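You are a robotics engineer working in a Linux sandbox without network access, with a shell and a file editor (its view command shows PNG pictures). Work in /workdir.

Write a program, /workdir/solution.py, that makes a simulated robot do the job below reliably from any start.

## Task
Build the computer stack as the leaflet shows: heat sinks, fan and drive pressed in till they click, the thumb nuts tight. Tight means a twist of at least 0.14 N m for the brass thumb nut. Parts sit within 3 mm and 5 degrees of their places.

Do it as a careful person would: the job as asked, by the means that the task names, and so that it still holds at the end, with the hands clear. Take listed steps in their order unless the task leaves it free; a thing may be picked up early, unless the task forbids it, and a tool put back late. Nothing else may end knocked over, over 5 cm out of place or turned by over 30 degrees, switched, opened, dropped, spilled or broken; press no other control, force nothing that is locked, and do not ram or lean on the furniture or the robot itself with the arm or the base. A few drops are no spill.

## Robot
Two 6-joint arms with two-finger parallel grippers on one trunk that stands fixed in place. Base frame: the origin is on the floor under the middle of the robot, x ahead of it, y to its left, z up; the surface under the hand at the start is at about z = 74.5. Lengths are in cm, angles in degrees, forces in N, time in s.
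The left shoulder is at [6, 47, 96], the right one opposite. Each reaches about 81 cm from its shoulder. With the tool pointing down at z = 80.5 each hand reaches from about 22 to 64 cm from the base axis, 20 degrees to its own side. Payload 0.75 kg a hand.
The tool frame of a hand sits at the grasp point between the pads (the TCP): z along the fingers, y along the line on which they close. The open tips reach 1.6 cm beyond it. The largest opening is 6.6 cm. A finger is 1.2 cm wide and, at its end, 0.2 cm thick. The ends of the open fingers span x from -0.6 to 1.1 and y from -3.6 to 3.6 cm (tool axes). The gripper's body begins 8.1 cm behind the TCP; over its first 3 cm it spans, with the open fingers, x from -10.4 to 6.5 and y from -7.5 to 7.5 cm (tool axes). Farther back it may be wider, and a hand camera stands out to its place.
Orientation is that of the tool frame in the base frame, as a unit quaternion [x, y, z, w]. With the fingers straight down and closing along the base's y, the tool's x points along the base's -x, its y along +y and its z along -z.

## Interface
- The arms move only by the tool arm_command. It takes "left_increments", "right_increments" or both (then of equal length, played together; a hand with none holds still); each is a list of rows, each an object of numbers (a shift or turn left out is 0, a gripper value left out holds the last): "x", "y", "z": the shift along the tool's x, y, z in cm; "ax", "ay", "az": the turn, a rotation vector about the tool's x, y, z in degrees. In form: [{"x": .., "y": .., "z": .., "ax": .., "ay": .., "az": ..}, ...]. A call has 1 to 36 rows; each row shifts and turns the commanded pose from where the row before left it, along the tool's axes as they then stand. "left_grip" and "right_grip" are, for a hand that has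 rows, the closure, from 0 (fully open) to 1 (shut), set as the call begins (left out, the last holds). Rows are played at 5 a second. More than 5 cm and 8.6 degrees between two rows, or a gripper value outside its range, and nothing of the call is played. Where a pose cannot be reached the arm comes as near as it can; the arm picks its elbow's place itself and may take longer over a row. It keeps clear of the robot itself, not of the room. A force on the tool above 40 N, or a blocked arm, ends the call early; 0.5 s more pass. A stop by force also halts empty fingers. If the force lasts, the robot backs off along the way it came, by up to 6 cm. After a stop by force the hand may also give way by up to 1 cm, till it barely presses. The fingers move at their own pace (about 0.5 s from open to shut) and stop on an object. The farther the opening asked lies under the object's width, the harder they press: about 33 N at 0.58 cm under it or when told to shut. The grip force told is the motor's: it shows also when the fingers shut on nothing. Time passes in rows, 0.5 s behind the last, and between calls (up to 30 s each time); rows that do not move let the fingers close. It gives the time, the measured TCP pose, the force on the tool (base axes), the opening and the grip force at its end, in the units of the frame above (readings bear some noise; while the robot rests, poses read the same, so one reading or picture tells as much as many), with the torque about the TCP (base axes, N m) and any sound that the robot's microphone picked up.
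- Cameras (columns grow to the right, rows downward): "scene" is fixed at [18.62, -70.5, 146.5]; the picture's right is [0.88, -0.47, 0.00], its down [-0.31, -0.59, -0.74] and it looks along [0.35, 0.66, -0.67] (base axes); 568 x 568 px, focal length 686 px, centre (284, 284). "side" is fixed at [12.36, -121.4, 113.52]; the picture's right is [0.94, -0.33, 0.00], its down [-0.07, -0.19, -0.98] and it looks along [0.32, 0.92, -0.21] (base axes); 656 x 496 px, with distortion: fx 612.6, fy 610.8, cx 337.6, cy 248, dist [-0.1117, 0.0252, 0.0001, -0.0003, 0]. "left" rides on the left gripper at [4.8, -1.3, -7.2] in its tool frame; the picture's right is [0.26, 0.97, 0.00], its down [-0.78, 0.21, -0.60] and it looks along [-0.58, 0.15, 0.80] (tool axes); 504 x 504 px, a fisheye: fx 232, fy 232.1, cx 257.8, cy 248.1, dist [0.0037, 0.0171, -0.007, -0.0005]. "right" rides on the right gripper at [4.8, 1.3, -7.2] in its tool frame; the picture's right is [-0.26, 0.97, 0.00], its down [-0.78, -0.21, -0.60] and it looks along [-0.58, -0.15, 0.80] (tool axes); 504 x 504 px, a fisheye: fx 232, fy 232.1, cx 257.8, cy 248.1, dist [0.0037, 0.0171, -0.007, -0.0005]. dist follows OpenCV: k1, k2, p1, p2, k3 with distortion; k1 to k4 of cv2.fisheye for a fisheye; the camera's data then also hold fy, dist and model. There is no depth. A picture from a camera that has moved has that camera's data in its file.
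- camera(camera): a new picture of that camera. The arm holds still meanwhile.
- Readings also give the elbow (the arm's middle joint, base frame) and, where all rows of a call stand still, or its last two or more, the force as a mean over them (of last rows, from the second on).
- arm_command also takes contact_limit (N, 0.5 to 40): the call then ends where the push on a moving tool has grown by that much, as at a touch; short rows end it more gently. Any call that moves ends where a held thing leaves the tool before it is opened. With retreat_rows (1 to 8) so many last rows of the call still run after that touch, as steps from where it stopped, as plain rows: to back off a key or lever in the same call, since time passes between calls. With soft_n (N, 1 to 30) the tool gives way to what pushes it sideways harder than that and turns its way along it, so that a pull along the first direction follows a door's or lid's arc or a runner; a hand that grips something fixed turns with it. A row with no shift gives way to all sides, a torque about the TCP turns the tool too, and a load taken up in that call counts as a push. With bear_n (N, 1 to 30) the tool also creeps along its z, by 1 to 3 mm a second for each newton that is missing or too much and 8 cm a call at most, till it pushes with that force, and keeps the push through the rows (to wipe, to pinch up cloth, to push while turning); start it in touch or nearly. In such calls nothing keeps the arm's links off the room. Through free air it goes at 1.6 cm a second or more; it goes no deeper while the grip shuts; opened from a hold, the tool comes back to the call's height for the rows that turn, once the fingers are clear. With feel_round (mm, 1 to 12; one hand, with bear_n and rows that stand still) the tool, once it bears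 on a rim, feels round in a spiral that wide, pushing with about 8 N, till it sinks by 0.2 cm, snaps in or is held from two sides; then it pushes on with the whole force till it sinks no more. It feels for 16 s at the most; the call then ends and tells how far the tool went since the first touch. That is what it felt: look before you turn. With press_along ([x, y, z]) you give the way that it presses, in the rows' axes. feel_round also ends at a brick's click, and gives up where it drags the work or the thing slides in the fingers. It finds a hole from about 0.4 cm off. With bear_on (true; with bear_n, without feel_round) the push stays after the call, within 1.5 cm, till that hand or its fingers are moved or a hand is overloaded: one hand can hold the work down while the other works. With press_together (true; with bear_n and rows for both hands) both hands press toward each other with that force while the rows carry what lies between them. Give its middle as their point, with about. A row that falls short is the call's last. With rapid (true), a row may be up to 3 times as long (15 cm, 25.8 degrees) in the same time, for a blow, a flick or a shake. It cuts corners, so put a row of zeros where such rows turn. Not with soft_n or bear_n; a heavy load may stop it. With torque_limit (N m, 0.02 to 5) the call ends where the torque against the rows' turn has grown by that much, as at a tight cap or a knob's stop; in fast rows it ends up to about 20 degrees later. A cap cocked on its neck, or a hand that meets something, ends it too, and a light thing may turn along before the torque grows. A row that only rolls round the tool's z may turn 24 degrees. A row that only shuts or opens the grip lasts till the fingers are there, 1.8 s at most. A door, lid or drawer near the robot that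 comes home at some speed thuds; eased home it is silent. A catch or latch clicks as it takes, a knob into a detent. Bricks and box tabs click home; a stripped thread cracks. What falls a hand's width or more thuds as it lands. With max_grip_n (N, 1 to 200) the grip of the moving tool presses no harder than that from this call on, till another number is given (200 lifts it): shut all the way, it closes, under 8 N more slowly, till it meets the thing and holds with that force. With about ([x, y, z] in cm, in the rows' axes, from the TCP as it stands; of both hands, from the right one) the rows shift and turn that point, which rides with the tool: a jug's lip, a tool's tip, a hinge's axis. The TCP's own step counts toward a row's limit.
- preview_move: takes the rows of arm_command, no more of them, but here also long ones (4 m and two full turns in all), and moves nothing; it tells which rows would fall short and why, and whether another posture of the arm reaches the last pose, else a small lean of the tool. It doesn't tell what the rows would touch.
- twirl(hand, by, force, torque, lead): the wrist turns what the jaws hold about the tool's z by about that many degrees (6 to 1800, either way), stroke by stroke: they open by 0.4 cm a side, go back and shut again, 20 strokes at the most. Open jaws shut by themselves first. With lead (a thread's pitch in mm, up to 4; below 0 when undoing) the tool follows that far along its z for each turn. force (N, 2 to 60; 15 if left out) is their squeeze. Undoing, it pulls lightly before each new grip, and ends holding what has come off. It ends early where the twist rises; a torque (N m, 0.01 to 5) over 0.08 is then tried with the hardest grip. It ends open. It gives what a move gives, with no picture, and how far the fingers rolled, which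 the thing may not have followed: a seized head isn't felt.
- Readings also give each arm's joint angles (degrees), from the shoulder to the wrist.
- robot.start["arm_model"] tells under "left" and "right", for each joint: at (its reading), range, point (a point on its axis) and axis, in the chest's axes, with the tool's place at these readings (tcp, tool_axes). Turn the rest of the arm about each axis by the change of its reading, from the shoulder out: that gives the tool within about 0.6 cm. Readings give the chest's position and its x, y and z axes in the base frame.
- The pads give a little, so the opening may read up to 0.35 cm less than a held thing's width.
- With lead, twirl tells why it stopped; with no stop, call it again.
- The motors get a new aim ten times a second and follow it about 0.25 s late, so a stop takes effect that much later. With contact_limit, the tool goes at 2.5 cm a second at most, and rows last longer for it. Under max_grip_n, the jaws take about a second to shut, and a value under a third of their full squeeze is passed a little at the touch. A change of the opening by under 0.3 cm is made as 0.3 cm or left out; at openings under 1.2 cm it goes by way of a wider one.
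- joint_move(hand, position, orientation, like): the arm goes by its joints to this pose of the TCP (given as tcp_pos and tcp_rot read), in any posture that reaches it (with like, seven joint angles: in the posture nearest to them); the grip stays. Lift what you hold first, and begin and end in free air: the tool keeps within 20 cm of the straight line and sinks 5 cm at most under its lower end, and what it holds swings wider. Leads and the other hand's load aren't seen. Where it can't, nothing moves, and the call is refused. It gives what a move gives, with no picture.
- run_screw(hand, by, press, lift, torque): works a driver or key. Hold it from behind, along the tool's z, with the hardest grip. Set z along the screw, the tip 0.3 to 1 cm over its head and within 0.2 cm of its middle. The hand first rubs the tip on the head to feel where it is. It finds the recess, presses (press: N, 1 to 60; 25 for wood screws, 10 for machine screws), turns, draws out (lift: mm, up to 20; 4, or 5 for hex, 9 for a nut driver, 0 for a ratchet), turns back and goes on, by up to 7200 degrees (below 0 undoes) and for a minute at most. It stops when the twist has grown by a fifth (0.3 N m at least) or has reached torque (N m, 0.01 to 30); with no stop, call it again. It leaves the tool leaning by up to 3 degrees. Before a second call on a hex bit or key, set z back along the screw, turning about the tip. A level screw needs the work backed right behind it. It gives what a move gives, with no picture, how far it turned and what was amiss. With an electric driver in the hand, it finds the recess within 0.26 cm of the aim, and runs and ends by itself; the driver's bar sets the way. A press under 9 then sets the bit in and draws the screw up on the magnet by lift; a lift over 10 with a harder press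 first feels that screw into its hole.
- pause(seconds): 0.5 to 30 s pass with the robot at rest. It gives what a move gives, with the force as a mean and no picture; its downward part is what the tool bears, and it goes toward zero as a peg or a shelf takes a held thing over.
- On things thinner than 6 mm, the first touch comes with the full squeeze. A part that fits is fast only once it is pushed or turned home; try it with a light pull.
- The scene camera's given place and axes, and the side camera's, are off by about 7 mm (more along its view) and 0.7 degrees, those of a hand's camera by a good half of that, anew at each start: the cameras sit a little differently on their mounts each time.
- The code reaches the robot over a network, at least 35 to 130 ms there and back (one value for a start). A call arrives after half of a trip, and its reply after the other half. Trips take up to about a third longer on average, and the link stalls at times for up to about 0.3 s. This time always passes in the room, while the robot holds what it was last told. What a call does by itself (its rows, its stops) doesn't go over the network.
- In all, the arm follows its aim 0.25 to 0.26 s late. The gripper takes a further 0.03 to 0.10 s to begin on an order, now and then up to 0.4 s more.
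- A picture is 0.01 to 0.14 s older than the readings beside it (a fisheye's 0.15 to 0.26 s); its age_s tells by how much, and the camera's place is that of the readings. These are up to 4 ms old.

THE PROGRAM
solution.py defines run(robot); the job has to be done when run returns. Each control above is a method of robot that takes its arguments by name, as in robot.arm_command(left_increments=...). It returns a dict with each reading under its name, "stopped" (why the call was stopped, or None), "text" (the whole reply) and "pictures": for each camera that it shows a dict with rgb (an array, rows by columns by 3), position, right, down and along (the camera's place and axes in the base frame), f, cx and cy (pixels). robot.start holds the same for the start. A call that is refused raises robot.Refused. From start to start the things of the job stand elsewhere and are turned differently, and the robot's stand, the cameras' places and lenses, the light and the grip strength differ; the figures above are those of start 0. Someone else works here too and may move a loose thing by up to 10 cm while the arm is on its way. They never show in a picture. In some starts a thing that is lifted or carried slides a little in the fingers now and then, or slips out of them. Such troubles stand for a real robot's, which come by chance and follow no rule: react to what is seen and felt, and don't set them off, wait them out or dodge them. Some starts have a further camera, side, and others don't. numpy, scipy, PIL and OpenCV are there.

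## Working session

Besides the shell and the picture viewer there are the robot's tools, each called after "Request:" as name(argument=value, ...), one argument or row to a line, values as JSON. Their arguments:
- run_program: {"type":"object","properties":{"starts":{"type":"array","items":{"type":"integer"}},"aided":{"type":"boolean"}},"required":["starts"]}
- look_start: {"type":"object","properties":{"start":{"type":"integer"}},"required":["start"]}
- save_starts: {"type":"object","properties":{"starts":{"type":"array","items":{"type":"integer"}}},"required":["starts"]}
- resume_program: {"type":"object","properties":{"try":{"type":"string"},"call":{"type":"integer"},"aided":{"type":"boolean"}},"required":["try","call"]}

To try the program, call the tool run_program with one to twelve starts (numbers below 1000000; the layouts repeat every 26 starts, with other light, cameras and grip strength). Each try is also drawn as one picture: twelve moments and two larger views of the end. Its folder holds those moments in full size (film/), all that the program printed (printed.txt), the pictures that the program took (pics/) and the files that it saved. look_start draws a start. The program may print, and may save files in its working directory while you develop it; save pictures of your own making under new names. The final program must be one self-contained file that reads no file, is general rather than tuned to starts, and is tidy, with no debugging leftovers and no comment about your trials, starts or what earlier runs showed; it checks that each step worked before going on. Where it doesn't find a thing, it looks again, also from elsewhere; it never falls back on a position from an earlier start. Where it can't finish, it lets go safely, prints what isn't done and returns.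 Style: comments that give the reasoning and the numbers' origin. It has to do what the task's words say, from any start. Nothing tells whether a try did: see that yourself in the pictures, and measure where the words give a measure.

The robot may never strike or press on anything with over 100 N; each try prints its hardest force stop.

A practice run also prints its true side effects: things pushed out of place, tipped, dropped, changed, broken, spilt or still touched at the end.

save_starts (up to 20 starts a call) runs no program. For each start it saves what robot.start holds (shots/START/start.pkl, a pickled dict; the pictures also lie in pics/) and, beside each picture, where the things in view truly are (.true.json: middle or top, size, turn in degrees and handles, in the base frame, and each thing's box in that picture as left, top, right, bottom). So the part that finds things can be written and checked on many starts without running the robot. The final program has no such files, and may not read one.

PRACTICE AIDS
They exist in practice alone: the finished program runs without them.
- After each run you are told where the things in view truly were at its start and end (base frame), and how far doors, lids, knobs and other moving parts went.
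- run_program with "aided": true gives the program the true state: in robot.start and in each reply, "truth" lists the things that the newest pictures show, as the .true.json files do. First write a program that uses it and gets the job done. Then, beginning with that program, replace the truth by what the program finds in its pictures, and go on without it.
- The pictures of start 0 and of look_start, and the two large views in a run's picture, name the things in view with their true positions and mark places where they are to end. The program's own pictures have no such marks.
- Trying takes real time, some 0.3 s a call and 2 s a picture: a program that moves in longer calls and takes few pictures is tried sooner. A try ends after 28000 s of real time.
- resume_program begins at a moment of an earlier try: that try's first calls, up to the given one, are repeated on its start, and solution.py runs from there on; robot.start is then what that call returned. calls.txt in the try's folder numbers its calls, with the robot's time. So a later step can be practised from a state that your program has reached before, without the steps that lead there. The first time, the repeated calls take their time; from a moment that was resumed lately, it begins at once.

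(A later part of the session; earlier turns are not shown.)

```bash
cd /workdir && cat src/d_arm.py src/e_map.py
```

```text
# ---------------------------------------------------------------------------
# The arms
# ---------------------------------------------------------------------------

TABLE = 74.5
DOWN = np.diag([-1.0, 1.0, -1.0])
REAL_JOINTS = [0, 1, 3, 4, 5, 6]   # the readings list a third joint that is fixed
HAND_LENGTH = 20.0                 # from the wrist's centre to the TCP
ARM_LENGTH = 59.3                  # to the wrist's centre, with the elbow still bent by 24 degrees

# Measured on the arm: how far each joint trails its command while it moves, how far
# gravity bends it per cm of lever, and how stiff it is (N cm per radian).
TRAIL = np.array([0.12, 0.78, 0.45, 0.15, 0.23, 0.2]) * DEG
SAG = np.array([0, 0.022, 0.014, 0, 0, 0]) * DEG
STIFFNESS = np.array([117, 630, 540, 30, 100, 30]) / DEG


def tool_rotation(yaw, lean=0.0, side=0.0):
    """Fingers down and turned by yaw. lean swings their tips away from the camera's side."""
    return about_z(yaw) @ turn((0, -lean * DEG, 0)) @ turn((side * DEG, 0, 0)) @ DOWN


def at_height(where, z):
    return shift(z=z - where[2, 3]) @ where


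class Trouble(Exception):
    """A step didn't work out, and may be tried again."""


class Link:
    """The connection to the robot. It keeps the newest readings and counts the snaps heard."""

    def __init__(self, robot):
        self.robot, self.start, self.readings = robot, robot.start, robot.start
        self.snaps = 0

    def call(self, name, **arguments):
        try:
            self.readings = getattr(self.robot, name)(**arguments)
        except self.robot.Refused as refusal:
            raise Trouble(f"the robot refused: {refusal}") from refusal
        self.snaps += any(sound in self.readings.get("heard", "") for sound in ("snap", "click"))
        NOTE("call", name, self.readings)  #DEV
        return self.readings

    def shot(self, camera):
        return self.robot.camera(camera=camera)["pictures"][camera]


class Arm:
    """One arm, steered in true poses.

    The true joint angles differ from their readings by constant offsets, which
    the map estimates from the pictures, along with the camera's mount.
    """

    def __init__(self, link, hand):
        self.link, self.hand = link, hand
        model, chest = link.start["arm_model"][hand], link.start["chest position"]
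        self.home = np.array(model["at"])[REAL_JOINTS] * DEG
        self.limits = np.array(model["range"])[REAL_JOINTS] * DEG
        self.points = np.array(model["point"])[REAL_JOINTS] + chest
        self.axes = unit(np.array(model["axis"])[REAL_JOINTS])
        self.home_tool = squared_up(pose(np.array(model["tool_axes"]).T,
                                         np.add(model["tcp"], chest)))
        self.shoulder = self.points[1]
        self.offsets = np.zeros(6)
        self.mount = inverse(self.read_pose()) @ Picture(link.start["pictures"][hand]).told
        self.command = self.read_pose()
        self.bias = np.zeros(6)
        self.load = None   # the thing in the fingers, with its pose in the tool's axes
        self.tint = None   # the table's colour as this arm's camera shows it

    def reading(self, name):
        return self.link.readings[f"{self.hand}_{name}"]

    def read_pose(self):
        return pose(Rotation.from_quat(self.reading("tcp_rot")).as_matrix(),
                    self.reading("tcp_pos"))

    def forward(self, joints):
        """The tool's pose at these joint angles, and its 6 x 6 Jacobian."""
        moved, axes, points = np.eye(4), [], []
        for axis, point, angle in zip(self.axes, self.points, joints - self.home):
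            axes.append(moved[:3, :3] @ axis)
            points.append(moved[:3, :3] @ point + moved[:3, 3])
            rotation = turn(axis * angle)
            moved = moved @ pose(rotation, point - rotation @ point)
        tool = moved @ self.home_tool
        return tool, np.c_[np.cross(axes, tool[:3, 3] - points), axes].T

    def solve(self, target, joints):
        """The joint angles nearest to the given ones that reach the target."""
        scale = np.repeat([1.0, HAND_LENGTH], 3)
        for _ in range(40):
            tool, jacobian = self.forward(joints)
            miss = scale * np.r_[target[:3, 3] - tool[:3, 3],
                                 turn_vector(target[:3, :3] @ tool[:3, :3].T)]
            if length(miss) < 1e-3:
                break
            jacobian = jacobian * scale[:, None]
            step = np.linalg.solve(jacobian.T @ jacobian + 0.05 * np.eye(6), jacobian.T @ miss)
            joints = joints + step * min(1, 0.35 / np.abs(step).max())
            joints[2] = max(joints[2], 8 * DEG)
        return joints

    def posture(self, target):
        """The joint angles for a target, with the elbow up and the roll within its range."""
        toward = heading(target[:3, 3] - self.shoulder)
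        joints = np.array([toward * self.axes[0, 2], 45, 55, 0, 70, 0]) * DEG
        tool, jacobian = self.forward(joints)
        aligned = swing(target[:3, 2], tool[:3, 2]) @ target[:3, :3]
        joints[5] = turn_vector(aligned @ tool[:3, :3].T) @ jacobian[3:, 5]
        joints = self.solve(target, joints)
        joints[5] = wrap(joints[5], 2 * np.pi)
        return joints

    def wrist(self, target):
        """The wrist's centre, from the shoulder, with the tool at the target."""
        return target[:3, 3] - HAND_LENGTH * target[:3, 2] - self.shoulder

    def reaches(self, target):
        return 24 < length(self.wrist(target)) < ARM_LENGTH

    def within_reach(self, target):
        """The target, drawn toward the shoulder at its own height if it is too far."""
        wrist = self.wrist(target)
        room = np.sqrt((ARM_LENGTH + 0.4) ** 2 - wrist[2] ** 2)
        return shift(*wrist[:2] * min(0, room / length(wrist[:2]) - 1)) @ target

    def strain(self, target):
        """A cost for the posture. A straight wrist would make the forearm spin."""
        joints = self.posture(target)
        margins = np.minimum(joints - self.limits[:, 0], self.limits[:, 1] - joints) / DEG
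        # The shoulder needs nearly all of its range for the farthest parts.
        if margins[1] < 0.5 or margins[5] < 10 or joints[4] < 12 * DEG or abs(joints[3]) > 95 * DEG:
            return np.inf
        return (abs(joints[3]) + 0.3 * abs(joints[5] - self.joints[5])) / 2 + (
            max(4 - margins[1], 0) + max(25 - joints[4] / DEG, 0) / 4)

    @property
    def joints(self):
        """The true joint angles. The pose's reading refines theirs, which are rounded."""
        joints = np.array(self.reading("joint angles"))[REAL_JOINTS] * DEG
        tool, jacobian = self.forward(joints)
        miss, slopes = self.read_pose()[:3, 3] - tool[:3, 3], jacobian[:3]
        fine = slopes.T @ np.linalg.solve(slopes @ slopes.T + 100 * np.eye(3), miss)
        return joints + fine + self.offsets

    @property
    def tool(self):
        return self.forward(self.joints)[0]

    @property
    def opening(self):
        return self.reading("grip_width")

    def _aim(self, joints, direction, push):
        """The pose to command so that joints moving in this direction arrive and push."""
        jacobian = self.forward(joints)[1]
        lead = TRAIL * direction + SAG * jacobian[2] + self.bias
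        return self.forward(joints - self.offsets + lead + push @ jacobian[:3] / STIFFNESS)[0]

    def _rows(self, aims):
        """Rows within the robot's limits (5 cm, 8.6 degrees) that pass through the aims."""
        rows = []
        for aim in aims:
            way = aim[:3, 3] - self.command[:3, 3]
            spin = turn_vector(self.command[:3, :3].T @ aim[:3, :3])
            count = int(max(length(way) / 4.9, length(spin) / (8.4 * DEG))) + 1
            for k in range(count):
                step = (self.command[:3, :3] @ turn(spin * k / count)).T @ way
                values = np.r_[step, spin / DEG] / count
                rows.append(dict(zip(("x", "y", "z", "ax", "ay", "az"), map(float, values))))
            self.command = aim
        return rows

    def _play(self, rows, opening=None, **settings):
        if opening is not None:
            settings[f"{self.hand}_grip"] = float(np.clip(1 - opening / FULL_OPENING, 0, 1))
        for first in range(0, len(rows), 36):
            part = {f"{self.hand}_increments": rows[first:first + 36]}
            if self.link.call("arm_command", **part, **settings)["stopped"]:
                self.guess_command()
                return False
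        return True

    def path(self, joints, target, step):
        """Joint angles along a straight line, at most step cm apart and ever closer at its end."""
        place, last = self.forward(joints)[0][:3, 3], self.posture(target)
        spin = np.abs(last - joints)[[0, 3, 5]].sum()
        count = int(1.5 * max(length(target[:3, 3] - place) / step, spin / (8 * DEG))) + 1
        for share in 1 - (1 - np.arange(1, count + 1) / count) ** 1.5:
            between = joints + share * (last - joints)
            passing = pose(self.forward(between)[0][:3, :3],
                           place + share * (target[:3, 3] - place))
            yield share, self.solve(self.within_reach(passing), between)

    def move(self, *targets, step=4.0, opening=None, push=0.0, learn=0.3):
        """Goes straight from target to target, and at the last pushes down with push N.

        Returns whether the robot played it all. What the joints miss at the end
        goes into the bias with the share learn, which must be 0 in touch.
        """
        joints, aims = self.joints, []
        for target in targets:
            first = joints
            path = list(self.path(first, self.within_reach(target), step))
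            for (share, following), (before, _) in zip(path, [(0, None)] + path):
                direction = np.tanh((following - joints) / (share - before) / (0.2 * DEG))
                joints = following
                force = push * share * (target is targets[-1])
                aims.append(self._aim(joints, direction, -UP * force))
        done = self._play(self._rows(aims) + [{"x": 0.0}], opening)
        NOTE("joints", self.hand, joints, self.joints, direction, self.forward(joints)[1][2], self.bias, push, learn, done)  #DEV
        if done and learn and length((self.forward(joints)[0] - self.tool)[:3, 3]) > 1.3:
            # Friction leaves 0.7 cm at the most, so the robot has cut the way short.
            self.guess_command()
            done = False
        if done:
            self.bias += learn * np.clip(joints - self.joints, -DEG, DEG)
        NOTE("move", self.hand, self.tool[:3, 3] - targets[-1][:3, 3], push, self.reading("force"), self.opening)  #DEV
        return done

    def grip(self, opening):
        self._play([{"x": 0.0}], opening)

    def roll(self, degrees, step, opening=None, feed=0.0, pivot=0.0, **settings):
        """Turns about the tool's axis, or about one pivot cm along its x from it.

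        Without a pivot only the last joint moves. Returns whether it got there.
        """
        count = int(np.ceil(abs(degrees) / step)) or 1
        self.command = self.command @ pose(about_z(degrees), (pivot, 0, feed)) @ shift(-pivot)
        rows = [{"az": float(degrees / count), "z": feed / count}] * count
        if pivot:
            settings["about"] = [pivot, 0.0, 0.0]
        # The fingers get 0.6 s to open first.
        return self._play([{"x": 0.0}] * 3 * (opening is not None) + rows, opening, **settings)

    def guess_command(self):
        """Takes the commanded pose for the one that would hold the arm where it is."""
        self.command = self._aim(self.joints, 0, np.zeros(3))

    def synchronise(self):
        """Makes the commanded pose known again. To be used in free air."""
        self.guess_command()
        self.link.call("joint_move", hand=self.hand,
                       position=[float(value) for value in self.command[:3, 3]],
                       orientation=[float(value) for value in
                                    Rotation.from_matrix(self.command[:3, :3]).as_quat()])
# ---------------------------------------------------------------------------
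# The map: where the things are and how the arms err, in one Kalman filter
# ---------------------------------------------------------------------------

# How far the joints' readings may be off, from the shoulder to the wrist. The task gives
# 2 to 6 degrees at the fingertips; fits show that the two rolling joints bring most of it.
OFFSET_DOUBT = np.array([1.5, 0.4, 0.4, 3.0, 0.8, 3.0]) * DEG


class View:
    """A picture from a hand's camera, with the fingers marked as hiding the room."""

    def __init__(self, arm, shot):
        self.arm, self.read_joints = arm, arm.joints - arm.offsets
        self.load = arm.load
        self.picture = picture = Picture(shot)
        to_camera, shares = inverse(arm.mount), np.linspace(0, 1, 5)[:, None]
        for hull in finger_hulls(arm.opening):
            points = hull[:, None, None] + (hull[None, :, None] - hull[:, None, None]) * shares
            pixels = picture.project(apply(to_camera, points.reshape(-1, 3)))
            picture.cover(cv2.convexHull(pixels.astype(np.float32))[:, 0], margin=2)
        # The gripper's body fills the picture from 72 degrees off the fingers' direction.
        picture.free[picture.all_rays() @ arm.mount[2, :3] < 0.3] = 0

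    @property
    def tool(self):
        return self.arm.forward(self.read_joints + self.arm.offsets)[0]

    @property
    def camera(self):
        return self.tool @ self.arm.mount

    def pixels(self, points):
        return self.picture.project(apply(inverse(self.camera), points))


class Thing:
    """The frame or a loose part, with its true pose in the base frame."""

    def __init__(self, kind, model, where, on_table=False):
        self.kind, self.model, self.pose, self.on_table = kind, model, where, on_table
        self.radius = length(kind.size) / 2
        self.misses = self.setbacks = 0   # views that didn't show it; failed tries to take it

    @property
    def middle(self):
        return apply(self.pose, self.kind.size[2] / 2 * UP)

    @property
    def lying(self):
        return abs(self.pose[2, 2]) < 0.6


class Load:
    """A thing in the fingers, with its pose in the tool's axes."""

    def __init__(self, thing, where, width):
        self.kind, self.model, self.pose, self.width = thing.kind, thing.model, where, width
        self.origin = thing   # as it lay before it was taken
        # The closing fingers square the part and bring it to their middle.
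        if self.kind.period:
            face = np.abs(where[1, :2]).argmax()
            across = where[:3, face] * np.sign(where[1, face])
        else:
            across = unit((0, 1, 0) - where[1, 2] * where[:3, 2])
        held = apply(where, (-0.85, -2.1, 1.0) if self.kind is MAIN else (0, 0, 0))
        square = pose(swing(across, (0, 1, 0)))
        self.pose = shift(held[0], 0, held[2]) @ square @ shift(*-held) @ where
        if self.kind in SPACERS and self.pose[2, 2] > 0:
            # Either end of a tube may be its top.
            self.pose = self.pose @ pose(np.diag([1, -1, -1]), self.kind.size[2] * UP)

    @property
    def sits_well(self):
        """Whether it can be built in as it is held. A nut must lie on the wrist's axis."""
        lean = angle_between(self.pose[:3, 2], -UP)
        if self.kind is NUT:
            return lean < 4 and abs(self.pose[0, 3]) < 0.25
        return lean < (35 if self.kind in BOARDS else 9)

    def inspect(self, view):
        """Measures how the thing sits in the fingers. It may have slid or turned there."""
        mount, best = view.arm.mount, None
        for doubt in (spread([0.08, 0.05, 0.07], [1.0, 1.5, 1.0]),
                      spread([0.3, 0.06, 0.3], [2, 6, 2]), spread([0.6, 0.08, 0.6], [3, 14, 3])):
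            fit = Fit(view.picture, self.model, inverse(mount) @ self.pose,
                      in_own_axes(doubt, self.pose)).search()
            if best is None or fit.merit > best.merit + 0.08 * best.expected:
                best = fit
        NOTE("load", self.kind.name, best, to_twist(mount @ best.pose @ inverse(self.pose)), (mount @ best.pose)[:3, 3])  #DEV
        if best.support > 0.33:
            self.pose = mount @ best.pose
        return best.support > 0.33


class Map:
    """Twelve unknowns for each arm (joint offsets, camera mount) and six for each thing."""

    def __init__(self, arms):
        self.arms, self.things = list(arms), []
        # The fingers fix the camera's mount to 0.2 mm at their tips, but less well its turn.
        own = block_diag(np.diag(OFFSET_DOUBT ** 2), spread(0.02, 0.25))
        self.covariance = block_diag(*[own] * len(self.arms))

    def _slot(self, thing):
        first = 12 * len(self.arms) + 6 * self.things.index(thing)
        return slice(first, first + 6)

    def add(self, thing, doubt):
        self.things.append(thing)
        self.covariance = block_diag(self.covariance, in_own_axes(doubt, thing.pose))
        return thing

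    def remove(self, thing):
        slot = self._slot(thing)
        self.covariance = np.delete(np.delete(self.covariance, slot, 0), slot, 1)
        self.things.remove(thing)

    def loosen(self, thing, doubt):
        slot = self._slot(thing)
        self.covariance[slot, slot] += in_own_axes(doubt, thing.pose)

    def _slopes(self, view, thing):
        """How the thing's twist, as the camera sees it, depends on the unknowns."""
        tool, jacobian = view.arm.forward(view.read_joints + view.arm.offsets)
        causes = np.c_[jacobian, block_diag(tool[:3, :3], tool[:3, :3])]
        causes[:3] += np.cross(causes[3:].T, thing.pose[:3, 3] - tool[:3, 3]).T
        slopes = np.zeros((6, len(self.covariance)))
        first = 12 * self.arms.index(view.arm)
        slopes[:, first:first + 12] = -block_diag(*[thing.pose[:3, :3].T] * 2) @ causes
        slopes[:, self._slot(thing)] = np.eye(6)
        return slopes

    def fit(self, view, thing, covers=(), more=np.zeros((6, 6))):
        """A fit that is to search as widely as the map doubts the thing's pose, and more."""
        slopes, to_camera = self._slopes(view, thing), inverse(view.camera)
        # The calibrated arm still errs by 0.3 mm and 0.1 degrees from picture to picture.
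        scatter = 0.03 + 0.1 * DEG * max(length(apply(to_camera, thing.middle)) - 10, 0)
        doubt = slopes @ self.covariance @ slopes.T + spread(scatter, 0.12)
        doubt += in_own_axes(more, thing.pose)
        covers = [(model, to_camera @ where) for model, where in covers]
        return Fit(view.picture, thing.model, to_camera @ thing.pose, doubt, covers)

    def accept(self, view, thing, fit):
        """Takes what the fit has learnt into all the unknowns."""
        gain = self.covariance @ self._slopes(view, thing).T @ fit.prior
        change = gain @ fit.twist
        self.covariance -= gain @ (fit.doubt - fit.covariance) @ gain.T
        self.covariance = (self.covariance + self.covariance.T) / 2
        for arm, part in zip(self.arms, change[:12 * len(self.arms)].reshape(-1, 12)):
            arm.offsets = arm.offsets + part[:6]
            arm.mount = squared_up(from_twist(part[6:]) @ arm.mount)
        for each in self.things:
            each.pose = squared_up(each.pose @ from_twist(change[self._slot(each)]))
```

```bash
cd /workdir && cat src/g_scene.py src/c_models.py
```

```text
# ---------------------------------------------------------------------------
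# The scene: the table's top and the things on it
# ---------------------------------------------------------------------------

CELL = 0.25
GRID = np.dstack([*np.meshgrid(np.arange(16, 92, CELL), np.arange(-56, 72, CELL))])
NOWHERE = np.zeros(GRID.shape[:2], bool)
NUDGE = spread([0.6, 0.6, 0.02], [0.1, 0.1, 5])


def cells(points):
    return (np.asarray(points)[..., :2] - GRID[0, 0]) / CELL


def at_cells(layer, points):
    index = np.clip(np.rint(cells(points)), 0, np.array(layer.shape[1::-1]) - 1).astype(int)
    return layer[index[..., 1], index[..., 0]]


def raise_heights(heights, model, where):
    """Enters a model's solids into a layer of heights above the table."""
    for corners in model.corners():
        corners = apply(where, corners)
        first = np.maximum(np.floor(cells(corners).min(0)), 0).astype(int)
        last = np.ceil(cells(corners).max(0)).astype(int) + 1
        window = heights[first[1]:max(last[1], 0), first[0]:max(last[0], 0)]
        if window.size:
            inside = fill_hull(np.zeros(window.shape, np.uint8), cells(corners) - first)
            np.maximum(window, inside * (corners[:, 2].max() - TABLE), out=window)
    return heights


def footprint(thing):
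    return raise_heights(np.zeros(NOWHERE.shape, np.float32), thing.model, thing.pose) > 0


class Floor:
    """Where the table is bare, how far this work place reaches and what else stands on it."""

    def __init__(self, views, things):
        bare, white, yellow = np.zeros((3, *GRID.shape[:2]), bool)
        for overhead in map(Overhead, views):
            bare |= self.on_grid(overhead, overhead.bare)
            white |= self.on_grid(overhead, overhead.grey & (overhead.value > 1.2))
            yellow |= self.on_grid(overhead, overhead.classes["warm"])
        leaflet = self._leaflet(bare, white)
        # Yellow tape bounds the work place. It ends 2.5 cm short of the table's edge.
        pieces = ndimage.label(opened(bare & ~yellow & (leaflet == 0), 1.6 / CELL))[0]
        before_robot = pieces[np.abs(GRID - (38, 5)).max(-1) < 12]
        own = np.isin(pieces, before_robot[before_robot > 0])
        own = fill_hull(np.zeros(own.shape, np.uint8), cells(GRID[own])) > 0
        self.top = fill_hull(np.zeros(own.shape, np.uint8), cells(GRID[pieces > 0])) > 0
        self.top &= ~grown(~self.top, 0.5 / CELL)
        self.station = grown(own, 3.5 / CELL) & (leaflet < 1)
        for thing in things:
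            if thing.on_table or (thing.kind is MAIN and thing.middle[2] < TABLE + 1.25):
                bare |= grown(footprint(thing), 1.0 / CELL)
        # Whatever else covers the table is the rack or the peg plate, 1.5 cm high at most.
        covered = opened(~(own & bare), 0.3 / CELL)
        # The robot keeps its hands off its stand, up to x = 20.5 and 9.8 cm over the table.
        stand = 9.8 * (GRID[..., 0] < 20.5)
        self.own, self.heights = own, np.max([1.5 * covered, leaflet, stand], 0).astype(np.float32)

    def clear(self, area):
        """Frees an area that has turned out to hold nothing but things of the map."""
        self.heights[area & self.own & (self.heights == 1.5)] = 0

    def block(self, place):
        """Enters something unknown that has been felt at a place."""
        near = np.linalg.norm(GRID - place[:2], axis=-1) < 1.5
        self.heights[near] = np.maximum(self.heights[near], 1.6)

    def patches(self):
        """The middles of covered areas that have the size of a small part."""
        labels, count = ndimage.label(self.heights > 0)
        areas = [GRID[labels == label] for label in range(1, count + 1)]
        return [np.r_[area.mean(0), TABLE] for area in areas if 1 < len(area) * CELL ** 2 < 30]

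    @staticmethod
    def on_grid(overhead, layer):
        source = overhead.pixels(np.dstack([GRID, np.full(GRID.shape[:2], TABLE)]))
        return cv2.remap(layer.astype(np.uint8), source.astype(np.float32), None,
                         cv2.INTER_NEAREST) > 0

    @staticmethod
    def _leaflet(bare, white):
        """The heights of the leaflet: 42 cm wide and 28 high, rising at up to 70 degrees.

        Its foot is the line with bare table before it and white paper behind it.
        """
        offsets = np.dstack([*np.meshgrid(*[np.arange(-92, 93) * CELL] * 2)])
        best = (-np.inf,)
        for yaw in np.arange(-40, 41, 2.5):
            depth, across = (offsets @ about_z(yaw)[:2, :2]).transpose(2, 0, 1)
            before, behind = ((np.abs(across) < 21) & (np.abs(depth - middle) < 0.75)
                              for middle in (-0.75, 0.75))
            score = sum(cv2.filter2D(layer.astype(np.float32), -1, kernel.astype(np.float32),
                                     borderType=cv2.BORDER_CONSTANT)
                        for layer, kernel in ((bare, before - 1.0 * behind), (white, behind)))
            score[GRID[..., 0] < 45] = 0
            best = max(best, (score.max(), yaw, score.argmax()))
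        _, yaw, cell = best
        depth, across = ((GRID - GRID.reshape(-1, 2)[cell]) @ about_z(yaw)[:2, :2]).T
        return (np.clip(2.7 * (depth + 0.3), 0, 28) * (np.abs(across) < 23)).T


class Scene:
    """Keeps the map up to date from the views."""

    def __init__(self, arms):
        self.map, self.floor = Map(arms), None
        self.models = {kind: kind.model for kind in KINDS}
        self.frame_was = None   # its middle, as it was last known
        self.set_built(0)

    def set_built(self, count):
        """Takes the parts of so many steps into the frame's model."""
        self.built, self.models[FRAME] = count, frame_model()
        self.loose = {kind: kind.count for kind in KINDS}
        for kind, place, _ in STEPS[:count]:
            self.models[FRAME].include(kind.model, *place)
            self.loose[kind] -= 1
        for frame in self.all_of(FRAME):
            frame.model = self.models[FRAME]

    def all_of(self, *kinds):
        return [thing for thing in self.map.things if thing.kind in kinds]

    def lacks(self, kind):
        """Whether a loose thing of this kind isn't on the map."""
        return sum(not thing.misses for thing in self.all_of(kind)) < self.loose[kind]

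    def frame_is_lost(self):
        return self.frame_was is not None and self.lacks(FRAME)

    def covers(self, view, place, radius, but=None):
        """The things that may hide some of a ball from the camera."""
        eye = view.camera[:3, 3]
        found = [(view.load.model, view.tool @ view.load.pose)] if view.load else []
        for thing in self.map.things:
            share = np.clip((thing.middle - eye) @ unit(place - eye), 0, length(place - eye))
            gap = length(eye + share * unit(place - eye) - thing.middle)
            if thing is not but and gap < radius + thing.radius:
                found.append((thing.model, thing.pose))
        return found

    def track(self, view, thing):
        """Finds a known thing again. Returns None if too little of it can show in the view."""
        covers = self.covers(view, thing.middle, thing.radius, thing)
        fit = self.map.fit(view, thing, covers)
        sighting = fit.sighting()[0]
        if sighting.weights.sum() < min(0.5 * sighting.whole, 70):
            return None
        fit.search()
        found = fit.support > (0.35 if thing.kind is NUT else 0.42) and fit.surprise < 16
        if not found or fit.support < 0.6:
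            # It may have been nudged, which mustn't be taken for an error of the arm.
            wider = self.map.fit(view, thing, covers, NUDGE).search()
            if wider.support > (fit.support + 0.1 if found else 0.55) and wider.surprise < 16:
                self.map.loosen(thing, NUDGE)
                fit, found = wider, True
                NOTE("nudged", thing.kind.name, fit, fit.twist)  #DEV
        NOTE("track", thing.kind.name, fit, found)  #DEV
        if found:
            self.map.accept(view, thing, fit)
        thing.misses = 0 if found else thing.misses + 1
        return found

    def update(self, view, search=False, reach=40):
        """Tracks the things in view, the large first, as they correct the camera's pose best.

        If one is missing, or on request, the view is searched for things not on the map.
        """
        eye = view.camera[:3, 3]
        for frame in self.all_of(FRAME):
            self.frame_was = frame.middle
        for thing in sorted(self.map.things, key=lambda thing: -thing.radius):
            if length(thing.middle - eye) < reach and self.track(view, thing) is False:
                search = True
        if search:
            self.discover(view)

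    def confirm(self, view, thing):
        """Whether a close view shows the thing about where the map has it."""
        thing.misses += 1
        self.update(view, reach=max(24, length(thing.middle - view.camera[:3, 3]) + 1))
        return not thing.misses and thing in self.map.things

    def _forget(self, overhead):
        """A missed thing stays an obstacle until its place is seen bare or it is found anew."""
        for thing in [thing for thing in self.map.things if thing.misses]:
            shape = overhead.silhouette(thing.model, thing.pose)
            if not self.lacks(thing.kind) or (
                    np.count_nonzero(overhead.bare & shape) > 0.75 * np.count_nonzero(shape)):
                self.map.remove(thing)

    def discover(self, view):
        """Adds the things to the map that the view shows and the map lacks."""
        overhead = Overhead(view, self.floor)
        hidden = np.zeros_like(overhead.free)
        for thing in self.map.things:
            if not thing.misses:
                hidden |= overhead.silhouette(thing.model, thing.pose)
        if view.load:
            hidden |= overhead.silhouette(view.load.model, view.tool @ view.load.pose)
        for kind in KINDS:
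            if not self.loose[kind] or (kind.count == 1 and not self.lacks(kind)):
                continue
            for blob in overhead.blobs(kind, grown(hidden, 0.2 * overhead.scale)):
                place = overhead.places(blob.hull.mean(0), 1.0)
                if not at_cells(self.floor.station, place):
                    continue
                visible = overhead.free & ~hidden
                fit = recognise(kind, self.models[kind], blob, visible)
                if fit is None:
                    continue
                where = overhead.camera @ fit.pose
                overlap = blob.overlap(kind.model, where, visible)
                NOTE("new", kind.name, fit, overlap, blob.hue, where[:3, 3])  #DEV
                # Shadows that pass for parts reach about 0.55 in support and 0.65 in overlap.
                if fit.support < (max(0.5, 1.35 - overlap) if kind in SMALL_PARTS else 0.55):
                    continue
                hidden |= overhead.silhouette(fit.model, where)
                if fit.expected > 0.7 * fit.sighting()[0].whole:
                    self._enter(view, overhead, kind, fit)
                    if kind.count == 1:
                        break
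        self._forget(overhead)
        self.floor.clear(Floor.on_grid(overhead, overhead.bare))

    def _enter(self, view, overhead, kind, fit):
        """Puts a newly found thing on the map, resting as it must."""
        where, eye = view.camera @ fit.pose, view.camera[:3, 3]
        shape = overhead.silhouette(kind.model, overhead.camera @ fit.pose)
        foot = overhead.pixels((overhead.camera @ fit.pose)[:3, 3])
        ring = cv2.circle(np.zeros(shape.shape, np.uint8), np.rint(foot).astype(int).tolist(),
                          round((length(kind.size[:2]) / 2 + 0.8) * overhead.scale), 1, -1) > 0
        ring &= overhead.free & ~grown(shape, 0.5 * overhead.scale)
        on_table = kind is FRAME or (
            kind not in BOARDS and np.count_nonzero(overhead.bare & ring) >= 0.08 * ring.sum())
        thing = Thing(kind, fit.model, where, on_table)
        if kind is MAIN:
            doubt = spread([3, 3, 1], 15)
        else:
            ray = thing.middle - eye
            level = (kind.size[0] if thing.lying else kind.size[2]) / 2 + (
                0 if on_table else RACK if kind in BOARDS else 0.6)
            axis = unit(where[:3, 2] * (1, 1, 0)) if thing.lying else UP
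            thing.pose = pose(swing(where[:3, 2], axis) @ where[:3, :3],
                              eye + ray * (TABLE + level - eye[2]) / ray[2]
                              - axis * kind.size[2] / 2)
            doubt = spread([3, 3, 0.02], [0.2, 0.2, 15]) if on_table else spread(
                [3, 3, 0.4], [1.5, 1.5, 15])
        for lost in [lost for lost in self.map.things if lost.misses]:
            if (lost.kind is kind or lost.kind in SMALL_PARTS) and (
                    length(lost.middle - thing.middle) < 1.5):
                self.map.remove(lost)
        self.map.add(thing, doubt)
        again = self.map.fit(view, thing)
        again.twist = to_twist(inverse(again.guess) @ fit.pose)
        self.map.accept(view, thing, again.refine())
        if on_table:
            self.floor.clear(grown(footprint(thing), 1.0 / CELL))

    def take_in(self, views):
        """Maps the table and everything on it from a round of views."""
        self.floor = Floor(views, [])
        for view in views:
            self.update(view, search=True)
            view.picture.gradients.clear()
        # The things have shown how the arms err, so the floor now comes out truer.
        self.floor = Floor(views, self.map.things)
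        for thing in list(self.map.things):
            if not at_cells(self.floor.station, thing.middle):
                self.map.remove(thing)
# ---------------------------------------------------------------------------
# The parts. Sizes are in cm, measured by fitting these models to close-ups.
# Each part's origin lies in the middle of its underside. The frame's x runs to
# the right in the leaflet, with the orange stripe in front (at -y).
# ---------------------------------------------------------------------------

PLATE_TOP = 1.13
POST_TOP = 7.42
POSTS = [(-5.6, -2.2), (5.6, -2.2), (-5.6, 2.2), (5.6, 2.2)]
STUDS = [(-3.8, -2.3), (2.0, -2.3), (-3.8, 2.3), (2.0, 2.3)]
BOARD = 0.16                      # thickness of the two circuit boards
MAIN_LEVEL = PLATE_TOP + 0.55     # undersides above the table, once built
ADDON_LEVEL = PLATE_TOP + 3.0
PANEL_LEVEL = ADDON_LEVEL + BOARD + 2.2


def frame_model():
    model = Model()
    model.rectangle(0, 0, PLATE_TOP, 7.5, 4.2, BRIGHT, corner=0.6)
    model.block(0, 0, 0, PLATE_TOP, 7.5, 4.2)
    model.rectangle(0, -3.645, PLATE_TOP, 6.58, 0.335, WARM)
    for x, y in POSTS:
        model.rod(x, y, PLATE_TOP + 0.3, POST_TOP - 0.5, 0.275, DARK, count=14)
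        model.drum(x, y, PLATE_TOP, POST_TOP - 0.4, 0.275)
        model.circle(x, y, POST_TOP, 0.19, EITHER, count=10)
    for x, y in STUDS:
        model.drum(x, y, PLATE_TOP, MAIN_LEVEL, 0.29)
        for z in (PLATE_TOP, MAIN_LEVEL - 0.05):
            model.circle(x, y, z, 0.29, WARM, count=12, weight=0.7)
    return model


def add_socket(model, x, y, height, half_x, half_y):
    """A white rim, 0.225 thick, on a board."""
    model.rectangle(x, y, BOARD + height, half_x, half_y, BRIGHT)
    model.rectangle(x, y, BOARD + height, half_x - 0.225, half_y - 0.225, DARK, weight=0.4)
    for side in (-1, 1):
        model.block(x + side * (half_x - 0.11), y, BOARD, BOARD + height, 0.11, half_y)
        model.block(x, y + side * (half_y - 0.11), BOARD, BOARD + height, half_x, 0.11)


def main_model():
    model = Model()
    model.rectangle(0, 0, BOARD, 4.4, 2.9, DARK, corner=0.4)
    model.block(0, 0, 0, BOARD, 4.4, 2.9)
    for x, y in STUDS:
        model.circle(x, y, BOARD, 0.324, WARM + BRIGHT / 2, count=12)
    add_socket(model, -1.0, 1.0, 0.5, 1.55, 1.55)
    add_socket(model, 3.2, 0.2, 0.5, 0.95, 0.95)
    for x, half, height in ((-2.55, 0.8, 1.35), (-0.85, 0.7, 1.55), (0.75, 0.7, 1.55)):
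        model.rectangle(x, -2.1, BOARD + height, half, 0.8, BRIGHT)
        model.block(x, -2.1, BOARD, BOARD + height, half, 0.8)
    return model


def addon_model():
    model = Model()
    model.rectangle(0, 0, BOARD, 6.4, 2.95, PURPLE, corner=0.4)
    model.block(0, 0, 0, BOARD, 6.4, 2.95)
    for x, y in POSTS:
        model.circle(x, y, BOARD, 0.496, YELLOW, count=14)
        model.circle(x, y, BOARD, 0.32, DARK / 2 - YELLOW, count=12)
    model.circle(-2.3, 0, BOARD, 1.738, YELLOW, count=36)
    add_socket(model, -2.3, 0, 0.4, 2.25, 2.25)
    add_socket(model, 2.7, 0, 0.4, 1.35, 2.35)
    model.block(0.6, 0, BOARD, BOARD + 0.82, 0.25, 1.8)
    return model


def panel_model():
    model = Model()
    model.rectangle(0, 0, 0.3, 6.4, 2.95, BRIGHT, corner=0.4)
    model.block(0, 0, 0, 0.3, 6.4, 2.95)
    for x, y in POSTS:
        model.circle(x, y, 0.3, 0.335, DARK, count=14)
    for x in np.arange(-5, 6) * 0.7:
        for side in (-1, 1):
            edge = x + side * 0.133
            model.line((edge, -1.4, 0.3), (edge, 1.4, 0.3), (-side, 0, 0), DARK, 0.7, count=5)
            model.line((x - 0.03, side * 1.66, 0.3), (x + 0.03, side * 1.66, 0.3),
                       (0, -side, 0), DARK, count=1)
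    return model


def spacer_model(height, look):
    model = Model(step=0.17)
    model.tube(0.7, 0.32, height, look, look)
    return model


def nut_model():
    """A knurled head on a narrow collar. Its top may glare white, and its bore be lit."""
    head, model = Model(step=0.17), Model()
    head.tube(0.955, 0.305, 0.9, WARM + DARK / 2, EITHER, bore_weight=0.4)
    model.include(head, z=0.3)
    model.drum(0, 0, 0, 0.3, 0.55)
    return model


def finned_model(half_x, half_y, height, look, teeth, foot=0.0):
    """A block with pins or fins. The drive's stands on a black board, its foot."""
    body, model = Model(step=0.15), Model()
    body.box(half_x, half_y, height - foot, look, teeth=teeth)
    model.include(body, z=foot)
    model.solids[:, 2] = 0
    return model


def fan_model():
    model = Model()
    model.box(2.0, 2.0, 1.2, DARK, corner=0.25)
    model.circle(0, 0, 1.2, 0.68, BRIGHT, count=24)
    for x in (-1.6, 1.6):
        for y in (-1.6, 1.6):
            model.circle(x, y, 1.2, 0.14, DARK, count=6, weight=0.5)
    return model


# The fingers are V-shaped blades. Their ends are 1 cm wide, and the middle of
# an end lies a little toward the camera from the tool's axis.
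TIP = 1.64
PAD_X = 0.36
FULL_OPENING = 6.6


def finger_model(opening):
    """The three edges of each finger that its camera sees against the room."""
    model = Model()
    for side in (-1, 1):
        inner = side * opening / 2
        model.line((0.76, inner, TIP), (-0.04, inner, TIP), (0, side, -1), DARK, 2, count=8)
        model.line((-0.12, inner, TIP), (-2.546, inner + side * 0.672, -5), (1, 0, 0), DARK,
                   count=40)
        model.line((0.845, inner + side * 0.234, TIP), (1.575, inner + side * 1.796, -2),
                   (-1, 0, 0), DARK, count=25)
    return model


def finger_hulls(opening):
    """Corners of convex pieces, in the tool's axes, that cover the fingers."""
    blade = [(0.85, 0, TIP), (0.85, 0.24, TIP), (-0.12, 0, TIP), (-0.12, 0.24, TIP),
             (-2.8, 0.7, -5.7), (-2.8, 2.6, -5.7), (1.95, 0.55, -3.8), (1.95, 2.6, -3.8)]
    knuckle = [(x, y, z) for x, z in ((1.7, -3.7), (2.7, -4.2), (3.1, -5.2), (2.7, -8.5),
                                      (-2.5, -8.5), (-2.5, -5.5)) for y in (0.6, 3.0)]
    return [(np.array(piece) + (0, opening / 2, 0)) * (1, side, 1)
            for piece in (blade, knuckle) for side in (-1, 1)]


class Kind:
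    """A sort of thing: its model, its size, how many there are and how it repeats.

    period is the turn in degrees after which it looks the same (0 if round).
    colour names its class of pixels, and hues the range its blob's hue lies in.
    """

    def __init__(self, name, model, size, count, period, colour=None, hues=(-180, 180)):
        self.name, self.model, self.size = name, model, np.array(size, float)
        self.count, self.period, self.colour, self.hues = count, period, colour, hues


FRAME = Kind("frame", frame_model(), (15, 8.4, POST_TOP), 1, 360, "warm", (12, 39))
MAIN = Kind("main board", main_model(), (8.8, 5.8, 1.7), 1, 360, "dark")
ADDON = Kind("add-on board", addon_model(), (12.8, 5.9, 1.0), 1, 360, "purple")
PANEL = Kind("top panel", panel_model(), (12.8, 5.9, 0.3), 1, 180, "striped")
FAN = Kind("fan", fan_model(), (4, 4, 1.2), 1, 90, "dark")
DRIVE = Kind("drive", finned_model(1.1, 2.1, 1.2, RED, (5, 0), 0.18), (2.2, 4.2, 1.2), 1, 180,
             "red")
LARGE_SINK = Kind("large heat sink", finned_model(1.3, 1.3, 1.6, BLUE, (7, 7)), (2.6, 2.6, 1.6), 1,
                  90, "blue")
SMALL_SINK = Kind("small heat sink", finned_model(0.7, 0.7, 1.4, WARM, (4, 4)), (1.4, 1.4, 1.4), 1,
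                  90, "warm", (10, 28))
LONG_SPACER = Kind("long spacer", spacer_model(3.0, DARK), (1.4, 1.4, 3.0), 4, 0, "dark")
SHORT_SPACER = Kind("short spacer", spacer_model(2.2, YELLOW), (1.4, 1.4, 2.2), 4, 0,
                    "warm", (38, 70))
NUT = Kind("thumb nut", nut_model(), (1.9, 1.9, 1.2), 4, 0, "warm", (28, 48))
BOARDS = (MAIN, ADDON, PANEL)
SPACERS = (LONG_SPACER, SHORT_SPACER)
SMALL_PARTS = (FAN, DRIVE, LARGE_SINK, SMALL_SINK, LONG_SPACER, SHORT_SPACER, NUT)
KINDS = (FRAME, ADDON, PANEL, MAIN) + SMALL_PARTS
SNAPPING = (LARGE_SINK, SMALL_SINK, FAN, DRIVE)

# The leaflet's steps: the part, its place in the frame's axes, and the height at which its
# underside meets the pins, the socket's rim or the post that guides it there.
ON_MAIN, ON_ADDON = MAIN_LEVEL + BOARD, ADDON_LEVEL + BOARD
STEPS = ([(MAIN, (0, 0, MAIN_LEVEL), MAIN_LEVEL + 0.5),
          (LARGE_SINK, (-1.0, 1.0, ON_MAIN + 0.1), ON_MAIN + 0.5),
          (SMALL_SINK, (3.2, 0.2, ON_MAIN + 0.1), ON_MAIN + 0.5)]
         + [(LONG_SPACER, (x, y, PLATE_TOP), POST_TOP) for x, y in POSTS]
         + [(ADDON, (0, 0, ADDON_LEVEL), POST_TOP),
            (FAN, (-2.3, 0, ON_ADDON), ON_ADDON + 0.4),
            (DRIVE, (2.7, 0, ON_ADDON), ON_ADDON + 0.4)]
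         + [(SHORT_SPACER, (x, y, ON_ADDON), POST_TOP) for x, y in POSTS]
         + [(PANEL, (0, 0, PANEL_LEVEL), POST_TOP)]
         + [(NUT, (x, y, PANEL_LEVEL + 0.3), POST_TOP) for x, y in POSTS])
```

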